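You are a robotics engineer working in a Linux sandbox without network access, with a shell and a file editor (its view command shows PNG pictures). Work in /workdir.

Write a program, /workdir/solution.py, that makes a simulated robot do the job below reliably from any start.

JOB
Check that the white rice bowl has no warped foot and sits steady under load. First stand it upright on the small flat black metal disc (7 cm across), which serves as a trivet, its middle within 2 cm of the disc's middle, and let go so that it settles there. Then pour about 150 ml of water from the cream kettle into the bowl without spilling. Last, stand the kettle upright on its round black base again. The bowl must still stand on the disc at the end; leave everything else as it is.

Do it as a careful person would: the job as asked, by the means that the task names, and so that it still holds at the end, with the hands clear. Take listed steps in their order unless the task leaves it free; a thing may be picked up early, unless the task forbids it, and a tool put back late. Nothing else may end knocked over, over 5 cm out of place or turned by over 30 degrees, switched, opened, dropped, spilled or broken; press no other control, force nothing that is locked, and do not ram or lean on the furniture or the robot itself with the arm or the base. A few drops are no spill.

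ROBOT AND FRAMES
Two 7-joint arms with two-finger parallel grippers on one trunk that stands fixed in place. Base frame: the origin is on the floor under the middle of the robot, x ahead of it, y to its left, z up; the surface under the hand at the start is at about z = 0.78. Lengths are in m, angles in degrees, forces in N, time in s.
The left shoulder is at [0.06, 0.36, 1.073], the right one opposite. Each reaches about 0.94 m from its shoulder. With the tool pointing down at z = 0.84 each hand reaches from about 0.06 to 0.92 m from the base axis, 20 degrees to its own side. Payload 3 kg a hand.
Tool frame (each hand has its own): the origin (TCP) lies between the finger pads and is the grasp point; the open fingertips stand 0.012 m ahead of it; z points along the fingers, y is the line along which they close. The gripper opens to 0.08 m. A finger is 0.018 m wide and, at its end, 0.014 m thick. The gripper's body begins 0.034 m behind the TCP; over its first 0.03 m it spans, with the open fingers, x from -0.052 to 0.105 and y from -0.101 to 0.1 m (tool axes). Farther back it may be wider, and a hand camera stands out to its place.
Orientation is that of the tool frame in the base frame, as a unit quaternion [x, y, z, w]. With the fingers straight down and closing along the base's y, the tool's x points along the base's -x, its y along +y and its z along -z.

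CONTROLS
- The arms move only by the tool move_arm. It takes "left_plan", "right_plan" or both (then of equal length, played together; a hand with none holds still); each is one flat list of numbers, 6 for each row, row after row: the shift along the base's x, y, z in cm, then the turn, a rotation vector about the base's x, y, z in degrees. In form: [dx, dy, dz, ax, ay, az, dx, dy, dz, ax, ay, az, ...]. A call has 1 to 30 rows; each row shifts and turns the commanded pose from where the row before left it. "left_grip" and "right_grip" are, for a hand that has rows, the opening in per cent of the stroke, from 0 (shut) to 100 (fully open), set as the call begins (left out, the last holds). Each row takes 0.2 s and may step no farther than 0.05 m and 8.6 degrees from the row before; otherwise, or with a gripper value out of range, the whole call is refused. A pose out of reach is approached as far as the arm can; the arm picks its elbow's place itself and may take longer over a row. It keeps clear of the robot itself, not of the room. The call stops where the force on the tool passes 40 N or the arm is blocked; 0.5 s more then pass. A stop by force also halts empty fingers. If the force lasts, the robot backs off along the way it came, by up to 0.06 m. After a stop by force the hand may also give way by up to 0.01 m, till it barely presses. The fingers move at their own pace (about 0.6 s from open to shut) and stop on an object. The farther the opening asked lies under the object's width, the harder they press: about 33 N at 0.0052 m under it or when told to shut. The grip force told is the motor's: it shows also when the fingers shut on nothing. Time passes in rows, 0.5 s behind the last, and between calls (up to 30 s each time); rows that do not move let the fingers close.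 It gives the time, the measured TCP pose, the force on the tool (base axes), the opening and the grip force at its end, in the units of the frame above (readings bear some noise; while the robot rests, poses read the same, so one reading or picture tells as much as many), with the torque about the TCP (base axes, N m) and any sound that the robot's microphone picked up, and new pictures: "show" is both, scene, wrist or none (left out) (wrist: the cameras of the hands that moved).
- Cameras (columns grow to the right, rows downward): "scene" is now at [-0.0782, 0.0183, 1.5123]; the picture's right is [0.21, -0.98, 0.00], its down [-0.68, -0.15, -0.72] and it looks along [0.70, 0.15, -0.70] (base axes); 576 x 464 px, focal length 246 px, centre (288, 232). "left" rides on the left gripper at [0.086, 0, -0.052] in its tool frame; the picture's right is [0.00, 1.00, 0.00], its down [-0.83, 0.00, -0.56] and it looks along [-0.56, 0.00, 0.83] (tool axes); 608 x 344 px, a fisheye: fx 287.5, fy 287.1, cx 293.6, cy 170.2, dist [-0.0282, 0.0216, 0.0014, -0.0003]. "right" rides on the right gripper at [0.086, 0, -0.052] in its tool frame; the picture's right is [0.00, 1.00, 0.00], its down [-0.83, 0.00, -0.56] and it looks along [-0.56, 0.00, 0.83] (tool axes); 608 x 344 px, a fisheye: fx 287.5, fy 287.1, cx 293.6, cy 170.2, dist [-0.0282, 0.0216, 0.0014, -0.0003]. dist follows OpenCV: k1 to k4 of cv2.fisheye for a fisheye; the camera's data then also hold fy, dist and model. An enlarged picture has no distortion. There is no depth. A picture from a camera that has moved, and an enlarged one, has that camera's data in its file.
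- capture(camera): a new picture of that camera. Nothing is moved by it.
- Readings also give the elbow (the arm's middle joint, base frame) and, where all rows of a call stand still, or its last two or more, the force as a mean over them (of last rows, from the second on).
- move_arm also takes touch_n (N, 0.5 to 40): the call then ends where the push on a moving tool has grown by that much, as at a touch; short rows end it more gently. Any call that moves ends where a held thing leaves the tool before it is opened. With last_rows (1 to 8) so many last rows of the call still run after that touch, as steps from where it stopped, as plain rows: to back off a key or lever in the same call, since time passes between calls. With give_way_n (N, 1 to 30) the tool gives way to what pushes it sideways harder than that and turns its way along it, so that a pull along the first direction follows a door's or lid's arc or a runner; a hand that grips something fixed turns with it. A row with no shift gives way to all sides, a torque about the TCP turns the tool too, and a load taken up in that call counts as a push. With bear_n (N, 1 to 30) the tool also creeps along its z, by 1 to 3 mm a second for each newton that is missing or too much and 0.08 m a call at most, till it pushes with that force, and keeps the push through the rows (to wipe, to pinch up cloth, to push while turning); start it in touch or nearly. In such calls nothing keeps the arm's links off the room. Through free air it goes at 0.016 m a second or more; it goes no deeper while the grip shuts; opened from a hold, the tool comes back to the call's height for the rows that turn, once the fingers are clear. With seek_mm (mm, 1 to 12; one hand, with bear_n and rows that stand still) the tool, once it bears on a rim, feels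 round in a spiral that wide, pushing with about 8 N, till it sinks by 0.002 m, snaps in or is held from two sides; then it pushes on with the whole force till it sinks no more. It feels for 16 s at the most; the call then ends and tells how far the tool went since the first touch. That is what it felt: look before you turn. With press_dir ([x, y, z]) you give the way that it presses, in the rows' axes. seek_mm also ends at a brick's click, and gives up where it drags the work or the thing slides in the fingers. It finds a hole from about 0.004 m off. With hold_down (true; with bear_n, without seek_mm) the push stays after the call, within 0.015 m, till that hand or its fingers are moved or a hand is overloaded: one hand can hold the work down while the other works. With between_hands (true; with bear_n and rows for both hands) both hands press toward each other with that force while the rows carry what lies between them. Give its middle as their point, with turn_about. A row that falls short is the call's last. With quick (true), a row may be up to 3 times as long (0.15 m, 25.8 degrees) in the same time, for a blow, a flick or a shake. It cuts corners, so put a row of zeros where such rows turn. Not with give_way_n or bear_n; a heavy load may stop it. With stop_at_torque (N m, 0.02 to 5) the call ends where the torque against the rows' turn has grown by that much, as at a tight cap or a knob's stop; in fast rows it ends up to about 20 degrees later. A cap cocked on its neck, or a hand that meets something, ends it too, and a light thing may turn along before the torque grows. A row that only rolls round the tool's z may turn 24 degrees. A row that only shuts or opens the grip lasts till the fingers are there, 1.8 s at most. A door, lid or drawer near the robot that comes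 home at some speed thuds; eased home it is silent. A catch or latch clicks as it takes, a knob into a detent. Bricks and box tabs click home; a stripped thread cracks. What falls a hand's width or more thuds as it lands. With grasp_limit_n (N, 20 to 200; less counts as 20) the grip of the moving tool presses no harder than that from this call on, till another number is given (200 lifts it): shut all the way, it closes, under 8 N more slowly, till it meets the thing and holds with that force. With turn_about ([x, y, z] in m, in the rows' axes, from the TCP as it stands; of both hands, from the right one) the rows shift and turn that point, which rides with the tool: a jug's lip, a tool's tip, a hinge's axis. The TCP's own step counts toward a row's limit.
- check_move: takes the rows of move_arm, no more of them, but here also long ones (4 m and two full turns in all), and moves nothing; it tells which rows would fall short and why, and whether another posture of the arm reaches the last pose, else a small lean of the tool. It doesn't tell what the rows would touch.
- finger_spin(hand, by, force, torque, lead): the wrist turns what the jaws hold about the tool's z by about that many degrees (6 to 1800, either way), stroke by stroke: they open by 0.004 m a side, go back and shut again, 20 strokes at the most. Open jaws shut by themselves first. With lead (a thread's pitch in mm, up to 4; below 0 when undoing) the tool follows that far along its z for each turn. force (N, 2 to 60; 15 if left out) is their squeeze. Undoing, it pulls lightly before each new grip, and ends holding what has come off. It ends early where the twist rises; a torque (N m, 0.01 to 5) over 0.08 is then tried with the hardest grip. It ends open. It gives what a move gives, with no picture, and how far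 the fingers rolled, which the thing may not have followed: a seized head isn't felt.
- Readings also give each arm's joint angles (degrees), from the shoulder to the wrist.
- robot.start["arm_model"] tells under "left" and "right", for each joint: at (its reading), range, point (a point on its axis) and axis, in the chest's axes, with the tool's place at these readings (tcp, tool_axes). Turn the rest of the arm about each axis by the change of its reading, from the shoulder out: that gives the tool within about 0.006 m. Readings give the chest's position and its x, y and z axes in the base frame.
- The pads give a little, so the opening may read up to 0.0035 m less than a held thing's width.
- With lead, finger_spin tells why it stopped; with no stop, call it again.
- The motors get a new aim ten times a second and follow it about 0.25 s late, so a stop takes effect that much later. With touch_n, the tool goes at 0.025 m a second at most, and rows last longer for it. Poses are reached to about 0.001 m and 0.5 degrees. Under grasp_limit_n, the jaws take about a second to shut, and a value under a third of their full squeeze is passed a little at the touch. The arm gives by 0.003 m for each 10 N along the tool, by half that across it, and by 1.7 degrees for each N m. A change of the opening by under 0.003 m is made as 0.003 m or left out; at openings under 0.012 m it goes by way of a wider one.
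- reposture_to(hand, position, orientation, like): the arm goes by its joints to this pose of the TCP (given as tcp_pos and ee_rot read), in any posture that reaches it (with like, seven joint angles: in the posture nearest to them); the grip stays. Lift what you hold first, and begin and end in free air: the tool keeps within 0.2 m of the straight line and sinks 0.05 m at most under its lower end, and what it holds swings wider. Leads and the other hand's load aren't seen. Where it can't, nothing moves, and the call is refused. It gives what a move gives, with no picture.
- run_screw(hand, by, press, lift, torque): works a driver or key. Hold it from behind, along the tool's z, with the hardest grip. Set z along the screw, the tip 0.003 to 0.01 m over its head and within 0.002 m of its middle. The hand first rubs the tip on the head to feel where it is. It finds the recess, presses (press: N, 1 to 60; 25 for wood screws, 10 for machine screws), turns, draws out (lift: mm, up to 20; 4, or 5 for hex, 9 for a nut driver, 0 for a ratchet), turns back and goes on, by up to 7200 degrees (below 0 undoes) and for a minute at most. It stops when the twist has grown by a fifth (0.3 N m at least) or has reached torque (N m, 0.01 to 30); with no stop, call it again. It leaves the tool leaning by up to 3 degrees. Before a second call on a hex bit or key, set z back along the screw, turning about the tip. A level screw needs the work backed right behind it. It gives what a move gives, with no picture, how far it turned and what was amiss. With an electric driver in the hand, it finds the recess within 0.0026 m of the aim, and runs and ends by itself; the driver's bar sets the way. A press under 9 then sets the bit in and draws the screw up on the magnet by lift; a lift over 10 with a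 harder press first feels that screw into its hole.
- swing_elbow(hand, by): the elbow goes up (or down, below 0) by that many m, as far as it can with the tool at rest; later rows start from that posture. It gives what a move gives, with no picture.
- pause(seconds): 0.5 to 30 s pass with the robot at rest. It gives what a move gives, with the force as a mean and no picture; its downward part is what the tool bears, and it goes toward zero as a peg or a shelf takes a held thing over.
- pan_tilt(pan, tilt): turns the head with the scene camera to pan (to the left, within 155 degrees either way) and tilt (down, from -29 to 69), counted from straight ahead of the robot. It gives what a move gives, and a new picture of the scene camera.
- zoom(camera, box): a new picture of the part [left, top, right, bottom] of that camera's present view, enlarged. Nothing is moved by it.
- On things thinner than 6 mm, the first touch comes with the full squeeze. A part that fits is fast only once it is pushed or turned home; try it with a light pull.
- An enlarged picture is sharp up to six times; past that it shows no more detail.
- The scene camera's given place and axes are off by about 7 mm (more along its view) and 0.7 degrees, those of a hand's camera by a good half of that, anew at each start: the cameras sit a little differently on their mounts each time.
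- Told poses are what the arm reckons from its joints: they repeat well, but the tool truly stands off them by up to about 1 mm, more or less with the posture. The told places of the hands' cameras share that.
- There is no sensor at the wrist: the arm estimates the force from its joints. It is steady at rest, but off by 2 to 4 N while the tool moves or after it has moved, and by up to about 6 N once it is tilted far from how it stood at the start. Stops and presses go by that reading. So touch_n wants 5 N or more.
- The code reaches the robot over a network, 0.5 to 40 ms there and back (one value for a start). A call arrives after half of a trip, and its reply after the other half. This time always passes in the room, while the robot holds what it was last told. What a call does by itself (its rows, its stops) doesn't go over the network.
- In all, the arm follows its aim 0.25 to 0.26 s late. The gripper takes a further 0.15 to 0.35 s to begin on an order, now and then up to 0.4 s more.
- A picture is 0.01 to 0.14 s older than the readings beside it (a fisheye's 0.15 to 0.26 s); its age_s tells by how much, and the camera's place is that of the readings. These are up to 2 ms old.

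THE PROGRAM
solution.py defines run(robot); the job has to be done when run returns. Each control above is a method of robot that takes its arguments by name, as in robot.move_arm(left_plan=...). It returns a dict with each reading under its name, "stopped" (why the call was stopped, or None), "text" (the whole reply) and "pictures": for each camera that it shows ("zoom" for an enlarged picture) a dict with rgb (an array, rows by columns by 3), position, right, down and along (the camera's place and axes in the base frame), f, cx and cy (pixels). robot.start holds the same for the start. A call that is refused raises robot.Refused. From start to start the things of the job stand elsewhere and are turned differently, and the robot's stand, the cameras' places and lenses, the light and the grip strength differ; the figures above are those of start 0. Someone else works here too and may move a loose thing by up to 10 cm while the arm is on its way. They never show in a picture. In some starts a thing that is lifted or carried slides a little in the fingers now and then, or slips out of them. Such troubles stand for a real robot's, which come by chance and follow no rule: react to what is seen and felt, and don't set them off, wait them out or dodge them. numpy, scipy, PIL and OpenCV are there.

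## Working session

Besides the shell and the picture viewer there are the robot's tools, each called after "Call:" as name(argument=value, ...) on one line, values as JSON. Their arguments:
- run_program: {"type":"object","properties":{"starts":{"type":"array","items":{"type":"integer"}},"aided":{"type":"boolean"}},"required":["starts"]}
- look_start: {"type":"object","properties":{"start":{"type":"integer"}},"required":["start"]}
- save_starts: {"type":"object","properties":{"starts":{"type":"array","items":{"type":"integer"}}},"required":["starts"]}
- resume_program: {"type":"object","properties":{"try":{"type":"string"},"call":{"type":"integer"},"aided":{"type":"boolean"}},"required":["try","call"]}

Start 0 reads:
t: 0.0
left_tcp_pos: [0.5149, 0.2628, 1.1781]
left_ee_rot: [0.0, 1.0, 0.0, 0.0]
left_ft_force: [0.0, 0.0, 0.0]
left_wrist_torque: [0.0, 0.0, 0.0]
left_opening: 0.0801
left_gripper_force: 0.0
left_joint angles: [7.1, -17.4, 4.3, 121.5, 1.4, 75.8, 10.9]
left_elbow: [0.044, 0.3559, 1.3991]
right_tcp_pos: [0.5992, -0.228, 1.1708]
right_ee_rot: [0.0, 1.0, 0.0, 0.0]
right_ft_force: [0.0, 0.0, 0.0]
right_wrist_torque: [0.0, 0.0, 0.0]
right_opening: 0.0801
right_gripper_force: 0.0
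right_joint angles: [8.4, -1.4, 5.3, 105.5, 0.2, 76.0, 13.7]
right_elbow: [0.132, -0.3419, 1.391]
chest position: [0.0002, 0.0001, 1.0733]
chest axes: [[1.0, 0.0, 0.0], [0.0, 1.0, 0.0], [0.0, 0.0, 1.0]]
head pan, tilt: [12.0, 44.3]
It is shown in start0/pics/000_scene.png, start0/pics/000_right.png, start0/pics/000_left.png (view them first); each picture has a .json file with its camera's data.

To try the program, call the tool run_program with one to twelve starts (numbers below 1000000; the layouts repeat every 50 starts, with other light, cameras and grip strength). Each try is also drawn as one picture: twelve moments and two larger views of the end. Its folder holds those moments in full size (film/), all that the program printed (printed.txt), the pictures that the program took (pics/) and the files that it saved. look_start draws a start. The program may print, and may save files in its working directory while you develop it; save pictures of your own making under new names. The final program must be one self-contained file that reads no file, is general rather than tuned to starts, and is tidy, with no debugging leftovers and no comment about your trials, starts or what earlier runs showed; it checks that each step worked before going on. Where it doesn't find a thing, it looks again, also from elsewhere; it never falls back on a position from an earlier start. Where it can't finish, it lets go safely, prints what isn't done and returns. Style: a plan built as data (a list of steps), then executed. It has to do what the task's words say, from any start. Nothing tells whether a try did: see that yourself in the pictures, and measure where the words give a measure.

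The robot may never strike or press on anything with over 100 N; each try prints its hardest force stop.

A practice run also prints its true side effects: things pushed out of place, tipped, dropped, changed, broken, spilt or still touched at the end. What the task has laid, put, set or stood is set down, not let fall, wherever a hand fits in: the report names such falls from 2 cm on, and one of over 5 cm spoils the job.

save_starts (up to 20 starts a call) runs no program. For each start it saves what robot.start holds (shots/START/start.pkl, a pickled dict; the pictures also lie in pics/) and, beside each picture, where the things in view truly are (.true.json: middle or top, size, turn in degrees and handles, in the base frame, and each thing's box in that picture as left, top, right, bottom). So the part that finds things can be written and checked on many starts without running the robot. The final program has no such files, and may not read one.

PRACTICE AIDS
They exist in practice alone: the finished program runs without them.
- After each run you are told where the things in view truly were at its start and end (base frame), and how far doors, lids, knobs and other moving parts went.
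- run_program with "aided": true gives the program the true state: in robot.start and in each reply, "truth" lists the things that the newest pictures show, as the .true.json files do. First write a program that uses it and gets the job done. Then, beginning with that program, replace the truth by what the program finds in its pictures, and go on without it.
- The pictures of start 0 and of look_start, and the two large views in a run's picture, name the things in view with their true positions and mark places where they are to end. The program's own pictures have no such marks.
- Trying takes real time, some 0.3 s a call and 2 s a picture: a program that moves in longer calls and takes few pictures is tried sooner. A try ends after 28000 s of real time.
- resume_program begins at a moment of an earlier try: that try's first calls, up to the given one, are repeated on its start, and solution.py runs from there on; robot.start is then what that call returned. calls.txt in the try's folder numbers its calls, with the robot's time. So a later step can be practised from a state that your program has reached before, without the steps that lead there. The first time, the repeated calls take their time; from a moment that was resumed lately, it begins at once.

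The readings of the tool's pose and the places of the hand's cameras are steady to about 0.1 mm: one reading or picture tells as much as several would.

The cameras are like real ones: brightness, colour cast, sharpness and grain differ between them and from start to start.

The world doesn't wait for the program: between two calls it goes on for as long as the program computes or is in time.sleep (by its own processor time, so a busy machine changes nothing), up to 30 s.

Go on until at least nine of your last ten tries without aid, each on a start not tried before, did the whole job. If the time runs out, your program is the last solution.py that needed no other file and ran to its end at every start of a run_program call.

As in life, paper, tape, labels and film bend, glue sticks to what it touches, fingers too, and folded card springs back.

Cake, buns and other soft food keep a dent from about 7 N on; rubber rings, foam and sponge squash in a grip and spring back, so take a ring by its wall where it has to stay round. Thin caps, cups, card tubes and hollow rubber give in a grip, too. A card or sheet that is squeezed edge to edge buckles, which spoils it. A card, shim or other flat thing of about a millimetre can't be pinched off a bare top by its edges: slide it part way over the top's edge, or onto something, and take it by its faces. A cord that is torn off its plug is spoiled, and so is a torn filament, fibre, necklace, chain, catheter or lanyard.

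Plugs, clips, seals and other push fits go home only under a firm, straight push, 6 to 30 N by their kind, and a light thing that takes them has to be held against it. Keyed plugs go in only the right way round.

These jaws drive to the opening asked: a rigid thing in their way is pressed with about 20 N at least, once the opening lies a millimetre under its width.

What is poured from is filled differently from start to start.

```bash
cd /workdir; ls -laR . | head -50; cat start0/pics/*.json; nproc; python3 -c "import cv2, scipy, numpy, sys; print(cv2.__version__, scipy.__version__, numpy.__version__, sys.version)"
```

```text
.:
total 16
drwxr-xr-x  4 agent agent 4096 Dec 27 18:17 .
drwxr-xr-x 22 root  root  4096 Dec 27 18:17 ..
drwxr-xr-x  2 agent agent 4096 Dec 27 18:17 pics
drwxr-xr-x  3 agent agent 4096 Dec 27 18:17 start0

./pics:
total 8
drwxr-xr-x 2 agent agent 4096 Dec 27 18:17 .
drwxr-xr-x 4 agent agent 4096 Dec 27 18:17 ..

./start0:
total 12
drwxr-xr-x 3 agent agent 4096 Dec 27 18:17 .
drwxr-xr-x 4 agent agent 4096 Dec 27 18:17 ..
drwxr-xr-x 2 agent agent 4096 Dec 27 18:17 pics

./start0/pics:
total 868
drwxr-xr-x 2 agent agent   4096 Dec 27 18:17 .
drwxr-xr-x 3 agent agent   4096 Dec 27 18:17 ..
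-rw-r--r-- 1 agent agent    274 Jan  1  1970 000_left.json
-rw-r--r-- 1 agent agent 271352 Jan  1  1970 000_left.png
-rw-r--r-- 1 agent agent    274 Jan  1  1970 000_right.json
-rw-r--r-- 1 agent agent 251044 Jan  1  1970 000_right.png
-rw-r--r-- 1 agent agent    198 Jan  1  1970 000_scene.json
-rw-r--r-- 1 agent agent 337051 Jan  1  1970 000_scene.png
{"position": [0.4289, 0.2626, 1.2301], "right": [0.0021, 1.0, -0.0005], "down": [0.8267, -0.0014, 0.5627], "along": [0.5627, -0.0016, -0.8267], "f": 287.5, "cx": 293.6, "cy": 170.2, "fy": 287.1, "dist": [-0.0282, 0.0216, 0.0014, -0.0003], "model": "fisheye", "age_s": 0.174}{"position": [0.5136, -0.2286, 1.2236], "right": [0.002, 1.0, -0.0002], "down": [0.8269, -0.0015, 0.5623], "along": [0.5623, -0.0012, -0.8269], "f": 287.5, "cx": 293.6, "cy": 170.2, "fy": 287.1, "dist": [-0.0282, 0.0216, 0.0014, -0.0003], "model": "fisheye", "age_s": 0.179}{"position": [-0.0782, 0.0183, 1.5123], "right": [0.2083, -0.9781, 0.0], "down": [-0.6836, -0.1456, -0.7152], "along": [0.6995, 0.149, -0.6989], "f": 245.5, "cx": 288.0, "cy": 232.0, "age_s": 0.023}2
4.12.0 1.16.1 2.3.5 3.13.15 (main, Aug  5 2026, 12:25:43) [GCC 15.3.0]
```

View /workdir/start0/pics/000_scene.png

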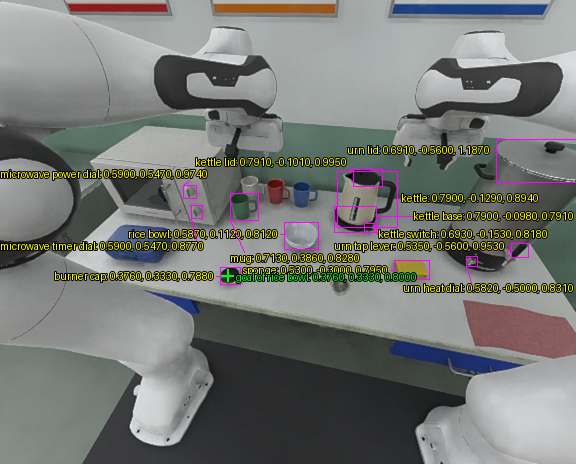

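View /workdir/start0/pics/000_right.png

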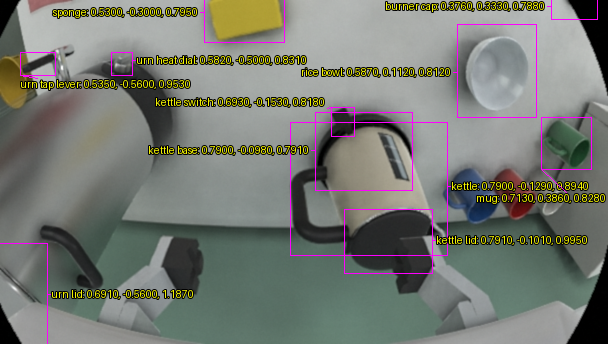

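View /workdir/start0/pics/000_left.png

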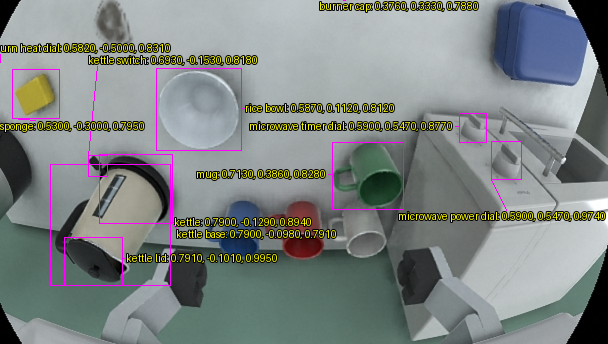

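Call:
save_starts(starts=[0,1,2,3,4,5,6,7,8,9,10,11,12,13,14,15,16,17,18,19])

```text
shots/0: start.pkl, pics/000_scene.true.json, pics/000_right.true.json, pics/000_left.true.json
shots/1: start.pkl, pics/000_scene.true.json, pics/000_right.true.json, pics/000_left.true.json
shots/2: start.pkl, pics/000_scene.true.json, pics/000_right.true.json, pics/000_left.true.json
shots/3: start.pkl, pics/000_scene.true.json, pics/000_right.true.json, pics/000_left.true.json
shots/4: start.pkl, pics/000_scene.true.json, pics/000_right.true.json, pics/000_left.true.json
shots/5: start.pkl, pics/000_scene.true.json, pics/000_right.true.json, pics/000_left.true.json
shots/6: start.pkl, pics/000_scene.true.json, pics/000_right.true.json, pics/000_left.true.json
shots/7: start.pkl, pics/000_scene.true.json, pics/000_right.true.json, pics/000_left.true.json
shots/8: start.pkl, pics/000_scene.true.json, pics/000_right.true.json, pics/000_left.true.json
shots/9: start.pkl, pics/000_scene.true.json, pics/000_right.true.json, pics/000_left.true.json
shots/10: start.pkl, pics/000_scene.true.json, pics/000_right.true.json, pics/000_left.true.json
shots/11: start.pkl, pics/000_scene.true.json, pics/000_right.true.json, pics/000_left.true.json
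shots/12: start.pkl, pics/000_scene.true.json, pics/000_right.true.json, pics/000_left.true.json
shots/13: start.pkl, pics/000_scene.true.json, pics/000_right.true.json, pics/000_left.true.json
shots/14: start.pkl, pics/000_scene.true.json, pics/000_right.true.json, pics/000_left.true.json
shots/15: start.pkl, pics/000_scene.true.json, pics/000_right.true.json, pics/000_left.true.json
shots/16: start.pkl, pics/000_scene.true.json, pics/000_right.true.json, pics/000_left.true.json
shots/17: start.pkl, pics/000_scene.true.json, pics/000_right.true.json, pics/000_left.true.json
shots/18: start.pkl, pics/000_scene.true.json, pics/000_right.true.json, pics/000_left.true.json
shots/19: start.pkl, pics/000_scene.true.json, pics/000_right.true.json, pics/000_left.true.json
```

```bash
cd /workdir; ls shots/0 shots/0/pics; python3 -c "
import json,pickle
for c in ['scene','left','right']:
    d=json.load(open(f'shots/0/pics/000_{c}.true.json'))
    print(c)
    for x in (d if isinstance(d,list) else d.items()): print('  ',x)
s=pickle.load(open('shots/0/start.pkl','rb'))
for k,v in s.items():
    if k=='pictures':
        for c,p in v.items(): print(c,{a:(b if a!='rgb' else b.shape) for a,b in p.items()})
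    else: print(k,repr(v))
"
```

```text
shots/0:
pics
start.pkl

shots/0/pics:
000_left.json
000_left.png
000_left.true.json
000_right.json
000_right.png
000_right.true.json
000_scene.json
000_scene.png
000_scene.true.json
scene
   ('time_s', 0.0)
   ('things', [{'name': 'rice bowl', 'centre': [0.587, 0.112, 0.812], 'size': [0.132, 0.129, 0.063], 'yaw': 122.0, 'tilt': 0, 'foot_top_z': [0.78, 0.843], 'box': [284, 222, 318, 249]}, {'name': 'burner cap', 'centre': [0.376, 0.333, 0.788], 'size': [0.07, 0.07, 0.017], 'yaw': -163.0, 'tilt': 0, 'foot_top_z': [0.78, 0.797], 'box': [220, 267, 240, 284]}, {'name': 'kettle', 'centre': [0.79, -0.129, 0.894], 'size': [0.219, 0.156, 0.196], 'yaw': -90.0, 'tilt': 0, 'foot_top_z': [0.796, 0.992], 'handles': [[0.79, -0.223, 0.909]], 'box': [337, 171, 397, 227]}, {'name': 'kettle lid', 'centre': [0.791, -0.101, 0.995], 'handles': [[0.79, -0.085, 1.018]], 'moves': 'turns', 'axis': [1.0, 0.0, 0.0], 'pivot': [0.79, -0.16, 0.995], 'now': -0.0, 'shut_open': [0.0, 82.0], 'box': [353, 169, 382, 186]}, {'name': 'urn lid', 'centre': [0.691, -0.56, 1.187], 'size': [0.236, 0.236, 0.057], 'yaw': -90.0, 'tilt': 0, 'foot_top_z': [1.158, 1.215], 'handles': [[0.691, -0.56, 1.208]], 'box': [496, 139, 576, 182]}, {'name': 'microwave power dial', 'centre': [0.59, 0.547, 0.974], 'handles': [[0.59, 0.547, 0.974]], 'moves': 'turns', 'axis': [1.0, 0.0, 0.0], 'pivot': [0.604, 0.547, 0.974], 'now': 180.0, 'shut_open': [0.0, 180.0], 'box': [183, 185, 196, 198]}, {'name': 'kettle switch', 'centre': [0.693, -0.153, 0.818], 'handles': [[0.689, -0.156, 0.822]], 'moves': 'turns', 'axis': [0.5, -0.87, 0.0], 'pivot': [0.727, -0.134, 0.818], 'now': -0.0, 'shut_open': [0.0, 14.0], 'box': [364, 223, 374, 232]}, {'name': 'sponge', 'centre': [0.53, -0.3, 0.795], 'corners':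 [[0.552, -0.247, 0.797], [0.491, -0.258, 0.797], [0.508, -0.353, 0.797], [0.569, -0.342, 0.793]], 'top_z': 0.81, 'box': [394, 260, 429, 279]}, {'name': 'urn tap lever', 'centre': [0.535, -0.56, 0.953], 'handles': [[0.535, -0.56, 0.966]], 'moves': 'turns', 'axis': [0.0, -1.0, 0.0], 'pivot': [0.535, -0.56, 0.928], 'now': 0.0, 'shut_open': [0.0, 60.0], 'box': [511, 243, 528, 257]}, {'name': 'microwave timer dial', 'centre': [0.59, 0.547, 0.877], 'handles': [[0.59, 0.547, 0.877]], 'moves': 'turns', 'axis': [1.0, 0.0, 0.0], 'pivot': [0.604, 0.547, 0.877], 'now': -0.0, 'shut_open': [0.0, 300.0], 'box': [191, 205, 202, 218]}, {'name': 'mug', 'centre': [0.713, 0.386, 0.828], 'size': [0.117, 0.078, 0.095], 'yaw': -80.0, 'tilt': 0, 'foot_top_z': [0.78, 0.875], 'handles': [[0.723, 0.335, 0.834]], 'box': [230, 193, 258, 220]}, {'name': 'urn heat dial', 'centre': [0.582, -0.5, 0.831], 'handles': [[0.584, -0.501, 0.831]], 'moves': 'turns', 'axis': [-0.88, 0.48, 0.0], 'pivot': [0.591, -0.505, 0.831], 'now': 180.0, 'shut_open': [180.0, 0.0], 'box': [466, 256, 477, 266]}, {'name': 'kettle base', 'centre': [0.79, -0.098, 0.791], 'size': [0.179, 0.179, 0.023], 'yaw': -90.0, 'tilt': 0, 'foot_top_z': [0.78, 0.803], 'box': [334, 206, 376, 232]}])
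left
   ('time_s', 0.0)
   ('things', [{'name': 'rice bowl', 'centre': [0.587, 0.112, 0.812], 'size': [0.132, 0.129, 0.063], 'yaw': 122.0, 'tilt': 0, 'foot_top_z': [0.78, 0.843], 'box': [156, 68, 241, 150]}, {'name': 'burner cap', 'centre': [0.376, 0.333, 0.788], 'size': [0.07, 0.07, 0.017], 'yaw': -163.0, 'tilt': 0, 'foot_top_z': [0.78, 0.797], 'box': [319, -54, 371, -6]}, {'name': 'kettle', 'centre': [0.79, -0.129, 0.894], 'size': [0.219, 0.156, 0.196], 'yaw': -90.0, 'tilt': 0, 'foot_top_z': [0.796, 0.992], 'handles': [[0.79, -0.223, 0.909]], 'box': [50, 164, 170, 285]}, {'name': 'kettle lid', 'centre': [0.791, -0.101, 0.995], 'handles': [[0.79, -0.085, 1.018]], 'moves': 'turns', 'axis': [1.0, 0.0, 0.0], 'pivot': [0.79, -0.16, 0.995], 'now': -0.0, 'shut_open': [0.0, 82.0], 'box': [64, 237, 122, 285]}, {'name': 'urn lid', 'centre': [0.691, -0.56, 1.187], 'size': [0.236, 0.236, 0.057], 'yaw': -90.0, 'tilt': 0, 'foot_top_z': [1.158, 1.215], 'handles': [[0.691, -0.56, 1.208]]}, {'name': 'microwave power dial', 'centre': [0.59, 0.547, 0.974], 'handles': [[0.59, 0.547, 0.974]], 'moves': 'turns', 'axis': [1.0, 0.0, 0.0], 'pivot': [0.604, 0.547, 0.974], 'now': 180.0, 'shut_open': [0.0, 180.0], 'box': [491, 141, 521, 179]}, {'name': 'kettle switch', 'centre': [0.693, -0.153, 0.818], 'handles': [[0.689, -0.156, 0.822]], 'moves': 'turns', 'axis': [0.5, -0.87, 0.0], 'pivot': [0.727, -0.134, 0.818], 'now': -0.0, 'shut_open': [0.0, 14.0], 'box': [88, 155, 107, 176]}, {'name': 'sponge', 'centre': [0.53, -0.3, 0.795], 'corners': [[0.552, -0.247, 0.797], [0.491, -0.258, 0.797], [0.508, -0.353, 0.797], [0.569, -0.342, 0.793]], 'top_z': 0.81, 'box': [12, 69, 59, 118]}, {'name': 'urn tap lever', 'centre': [0.535, -0.56, 0.953], 'handles': [[0.535, -0.56, 0.966]], 'moves': 'turns', 'axis':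 [0.0, -1.0, 0.0], 'pivot': [0.535, -0.56, 0.928], 'now': 0.0, 'shut_open': [0.0, 60.0]}, {'name': 'microwave timer dial', 'centre': [0.59, 0.547, 0.877], 'handles': [[0.59, 0.547, 0.877]], 'moves': 'turns', 'axis': [1.0, 0.0, 0.0], 'pivot': [0.604, 0.547, 0.877], 'now': -0.0, 'shut_open': [0.0, 300.0], 'box': [459, 113, 486, 142]}, {'name': 'mug', 'centre': [0.713, 0.386, 0.828], 'size': [0.117, 0.078, 0.095], 'yaw': -80.0, 'tilt': 0, 'foot_top_z': [0.78, 0.875], 'handles': [[0.723, 0.335, 0.834]], 'box': [332, 142, 403, 209]}, {'name': 'urn heat dial', 'centre': [0.582, -0.5, 0.831], 'handles': [[0.584, -0.501, 0.831]], 'moves': 'turns', 'axis': [-0.88, 0.48, 0.0], 'pivot': [0.591, -0.505, 0.831], 'now': 180.0, 'shut_open': [180.0, 0.0], 'box': [-16, 123, -4, 138]}, {'name': 'kettle base', 'centre': [0.79, -0.098, 0.791], 'size': [0.179, 0.179, 0.023], 'yaw': -90.0, 'tilt': 0, 'foot_top_z': [0.78, 0.803], 'box': [99, 154, 172, 223]}])
right
   ('time_s', 0.0)
   ('things', [{'name': 'rice bowl', 'centre': [0.587, 0.112, 0.812], 'size': [0.132, 0.129, 0.063], 'yaw': 122.0, 'tilt': 0, 'foot_top_z': [0.78, 0.843], 'box': [457, 24, 536, 117]}, {'name': 'burner cap', 'centre': [0.376, 0.333, 0.788], 'size': [0.07, 0.07, 0.017], 'yaw': -163.0, 'tilt': 0, 'foot_top_z': [0.78, 0.797], 'box': [551, -43, 597, 19]}, {'name': 'kettle', 'centre': [0.79, -0.129, 0.894], 'size': [0.219, 0.156, 0.196], 'yaw': -90.0, 'tilt': 0, 'foot_top_z': [0.796, 0.992], 'handles': [[0.79, -0.223, 0.909]], 'box': [290, 122, 447, 255]}, {'name': 'kettle lid', 'centre': [0.791, -0.101, 0.995], 'handles': [[0.79, -0.085, 1.018]], 'moves': 'turns', 'axis': [1.0, 0.0, 0.0], 'pivot': [0.79, -0.16, 0.995], 'now': -0.0, 'shut_open': [0.0, 82.0], 'box': [344, 209, 432, 273]}, {'name': 'urn lid', 'centre': [0.691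, -0.56, 1.187], 'size': [0.236, 0.236, 0.057], 'yaw': -90.0, 'tilt': 0, 'foot_top_z': [1.158, 1.215], 'handles': [[0.691, -0.56, 1.208]], 'box': [-28, 243, 47, 345]}, {'name': 'microwave power dial', 'centre': [0.59, 0.547, 0.974], 'handles': [[0.59, 0.547, 0.974]], 'moves': 'turns', 'axis': [1.0, 0.0, 0.0], 'pivot': [0.604, 0.547, 0.974], 'now': 180.0, 'shut_open': [0.0, 180.0]}, {'name': 'kettle switch', 'centre': [0.693, -0.153, 0.818], 'handles': [[0.689, -0.156, 0.822]], 'moves': 'turns', 'axis': [0.5, -0.87, 0.0], 'pivot': [0.727, -0.134, 0.818], 'now': -0.0, 'shut_open': [0.0, 14.0], 'box': [331, 107, 354, 136]}, {'name': 'sponge', 'centre': [0.53, -0.3, 0.795], 'corners': [[0.552, -0.247, 0.797], [0.491, -0.258, 0.797], [0.508, -0.353, 0.797], [0.569, -0.342, 0.793]], 'top_z': 0.81, 'box': [204, -15, 284, 42]}, {'name': 'urn tap lever', 'centre': [0.535, -0.56, 0.953], 'handles': [[0.535, -0.56, 0.966]], 'moves': 'turns', 'axis': [0.0, -1.0, 0.0], 'pivot': [0.535, -0.56, 0.928], 'now': 0.0, 'shut_open': [0.0, 60.0], 'box': [20, 52, 55, 75]}, {'name': 'microwave timer dial', 'centre': [0.59, 0.547, 0.877], 'handles': [[0.59, 0.547, 0.877]], 'moves': 'turns', 'axis': [1.0, 0.0, 0.0], 'pivot': [0.604, 0.547, 0.877], 'now': -0.0, 'shut_open': [0.0, 300.0]}, {'name': 'mug', 'centre': [0.713, 0.386, 0.828], 'size': [0.117, 0.078, 0.095], 'yaw': -80.0, 'tilt': 0, 'foot_top_z': [0.78, 0.875], 'handles': [[0.723, 0.335, 0.834]], 'box': [541, 117, 591, 169]}, {'name': 'urn heat dial', 'centre': [0.582, -0.5, 0.831], 'handles': [[0.584, -0.501, 0.831]], 'moves': 'turns', 'axis': [-0.88, 0.48, 0.0], 'pivot': [0.591, -0.505, 0.831], 'now': 180.0, 'shut_open': [180.0, 0.0], 'box': [111, 52, 132, 75]}, {'name': 'kettle base', 'centre': [0.79, -0.098, 0.791], 'size': [0.179, 0.179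, 0.023], 'yaw': -90.0, 'tilt': 0, 'foot_top_z': [0.78, 0.803], 'box': [315, 112, 412, 190]}])
stopped None
text 't: 0.0\nleft_tcp_pos: [0.5149, 0.2628, 1.1781]\nleft_ee_rot: [0.0, 1.0, 0.0, 0.0]\nleft_ft_force: [0.0, 0.0, 0.0]\nleft_wrist_torque: [0.0, 0.0, 0.0]\nleft_opening: 0.0801\nleft_gripper_force: 0.0\nleft_joint angles: [7.1, -17.4, 4.3, 121.5, 1.4, 75.8, 10.9]\nleft_elbow: [0.044, 0.3559, 1.3991]\nright_tcp_pos: [0.5992, -0.228, 1.1708]\nright_ee_rot: [0.0, 1.0, 0.0, 0.0]\nright_ft_force: [0.0, 0.0, 0.0]\nright_wrist_torque: [0.0, 0.0, 0.0]\nright_opening: 0.0801\nright_gripper_force: 0.0\nright_joint angles: [8.4, -1.4, 5.3, 105.5, 0.2, 76.0, 13.7]\nright_elbow: [0.132, -0.3419, 1.391]\nchest position: [0.0002, 0.0001, 1.0733]\nchest axes: [[1.0, 0.0, 0.0], [0.0, 1.0, 0.0], [0.0, 0.0, 1.0]]\nhead pan, tilt: [12.0, 44.3]'
t 0.0
left_tcp_pos [0.5149, 0.2628, 1.1781]
left_ee_rot [0.0, 1.0, 0.0, 0.0]
left_ft_force [0.0, 0.0, 0.0]
left_wrist_torque [0.0, 0.0, 0.0]
left_opening 0.0801
left_gripper_force 0.0
left_joint angles [7.1, -17.4, 4.3, 121.5, 1.4, 75.8, 10.9]
left_elbow [0.044, 0.3559, 1.3991]
right_tcp_pos [0.5992, -0.228, 1.1708]
right_ee_rot [0.0, 1.0, 0.0, 0.0]
right_ft_force [0.0, 0.0, 0.0]
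right_wrist_torque [0.0, 0.0, 0.0]
right_opening 0.0801
right_gripper_force 0.0
right_joint angles [8.4, -1.4, 5.3, 105.5, 0.2, 76.0, 13.7]
right_elbow [0.132, -0.3419, 1.391]
chest position [0.0002, 0.0001, 1.0733]
chest axes [[1.0, 0.0, 0.0], [0.0, 1.0, 0.0], [0.0, 0.0, 1.0]]
head pan, tilt [12.0, 44.3]
scene {'position': array([-0.0782,  0.0183,  1.5123]), 'right': array([ 0.2083, -0.9781,  0.    ]), 'down': array([-0.6836, -0.1456, -0.7152]), 'along': array([ 0.6995,  0.149 , -0.6989]), 'f': 245.5, 'cx': 288.0, 'cy': 232.0, 'age_s': 0.023, 'rgb': (464, 576, 3)}
right {'position': array([ 0.5136, -0.2286,  1.2236]), 'right': array([ 2.e-03,  1.e+00, -2.e-04]), 'down': array([ 0.8269, -0.0015,  0.5623]), 'along': array([ 0.5623, -0.0012, -0.8269]), 'f': 287.5, 'cx': 293.6, 'cy': 170.2, 'fy': 287.1, 'dist': array([-0.0282,  0.0216,  0.0014, -0.0003]), 'model': 'fisheye', 'age_s': 0.179, 'rgb': (344, 608, 3)}
left {'position': array([0.4289, 0.2626, 1.2301]), 'right': array([ 2.1e-03,  1.0e+00, -5.0e-04]), 'down': array([ 0.8267, -0.0014,  0.5627]), 'along': array([ 0.5627, -0.0016, -0.8267]), 'f': 287.5, 'cx': 293.6, 'cy': 170.2, 'fy': 287.1, 'dist': array([-0.0282,  0.0216,  0.0014, -0.0003]), 'model': 'fisheye', 'age_s': 0.174, 'rgb': (344, 608, 3)}
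arm_model {'left': {'at': [7.13, -17.36, 4.3, 121.49, 1.36, 75.82, 10.87], 'range': [[-164.0, 164.0], [-99.0, 99.0], [-164.0, 164.0], [6.0, 174.0], [-164.0, 164.0], [-33.0, 179.0], [-209.0, 119.0]], 'point': [[0.06, 0.36, 0.0], [0.06, 0.36, 0.0], [-0.0336, 0.3717, 0.3016], [0.0436, 0.3558, 0.3262], [0.4286, 0.2796, 0.3121], [0.4286, 0.2796, 0.3121], [0.515, 0.2629, 0.2051]], 'axis': [[0.0, 0.0, -1.0], [0.1241, 0.9923, 0.0], [0.2961, -0.037, -0.9544], [0.1949, 0.9806, 0.0224], [-0.952, 0.1836, 0.2448], [0.1892, 0.9819, -0.0006], [-0.0001, 0.0006, 1.0]], 'slides': [False, False, False, False, False, False, False], 'tcp': [0.515, 0.2628, 0.1051], 'tool_axes': [[-1.0, 0.0006, -0.0001], [0.0006, 1.0, -0.0006], [0.0001, -0.0006, -1.0]]}, 'right': {'at': [8.4, -1.42, 5.29, 105.46, 0.16, 75.98, 13.68], 'range': [[-164.0, 164.0], [-99.0, 99.0], [-164.0, 164.0], [6.0, 174.0], [-164.0, 164.0], [-33.0, 179.0], [-209.0, 119.0]], 'point': [[0.06, -0.36, 0.0], [0.06, -0.36, 0.0], [0.0523, -0.3611, 0.3159], [0.1324, -0.3416, 0.3179], [0.5138, -0.2488, 0.3048], [0.5138, -0.2488, 0.3048], [0.5993, -0.228, 0.1977]], 'axis': [[0.0, 0.0, 1.0], [-0.1461, 0.9893, 0.0], [-0.0244, -0.0036, 0.9997], [-0.2366, 0.9716, -0.0023], [0.9427, 0.229, -0.2427], [-0.2359, 0.9718, 0.0004], [-0.0006, 0.0002, -1.0]], 'slides': [False, False, False, False, False, False, False], 'tcp': [0.5992, -0.228, 0.0977], 'tool_axes': [[-1.0, 0.0006, 0.0006], [0.0006, 1.0, 0.0002], [-0.0006, 0.0002, -1.0]]}}
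```

Call:
save_starts(starts=[20,21,22,23,24,25,26,27,28,29,30,31,32,33,34,35,36,37,38,39])

```text
shots/20: start.pkl, pics/000_scene.true.json, pics/000_right.true.json, pics/000_left.true.json
shots/21: start.pkl, pics/000_scene.true.json, pics/000_right.true.json, pics/000_left.true.json
shots/22: start.pkl, pics/000_scene.true.json, pics/000_right.true.json, pics/000_left.true.json
shots/23: start.pkl, pics/000_scene.true.json, pics/000_right.true.json, pics/000_left.true.json
shots/24: start.pkl, pics/000_scene.true.json, pics/000_right.true.json, pics/000_left.true.json
shots/25: start.pkl, pics/000_scene.true.json, pics/000_right.true.json, pics/000_left.true.json
shots/26: start.pkl, pics/000_scene.true.json, pics/000_right.true.json, pics/000_left.true.json
shots/27: start.pkl, pics/000_scene.true.json, pics/000_right.true.json, pics/000_left.true.json
shots/28: start.pkl, pics/000_scene.true.json, pics/000_right.true.json, pics/000_left.true.json
shots/29: start.pkl, pics/000_scene.true.json, pics/000_right.true.json, pics/000_left.true.json
shots/30: start.pkl, pics/000_scene.true.json, pics/000_right.true.json, pics/000_left.true.json
shots/31: start.pkl, pics/000_scene.true.json, pics/000_right.true.json, pics/000_left.true.json
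shots/32: start.pkl, pics/000_scene.true.json, pics/000_right.true.json, pics/000_left.true.json
shots/33: start.pkl, pics/000_scene.true.json, pics/000_right.true.json, pics/000_left.true.json
shots/34: start.pkl, pics/000_scene.true.json, pics/000_right.true.json, pics/000_left.true.json
shots/35: start.pkl, pics/000_scene.true.json, pics/000_right.true.json, pics/000_left.true.json
shots/36: start.pkl, pics/000_scene.true.json, pics/000_right.true.json, pics/000_left.true.json
shots/37: start.pkl, pics/000_scene.true.json, pics/000_right.true.json, pics/000_left.true.json
shots/38: start.pkl, pics/000_scene.true.json, pics/000_right.true.json, pics/000_left.true.json
shots/39: start.pkl, pics/000_scene.true.json, pics/000_right.true.json, pics/000_left.true.json
```

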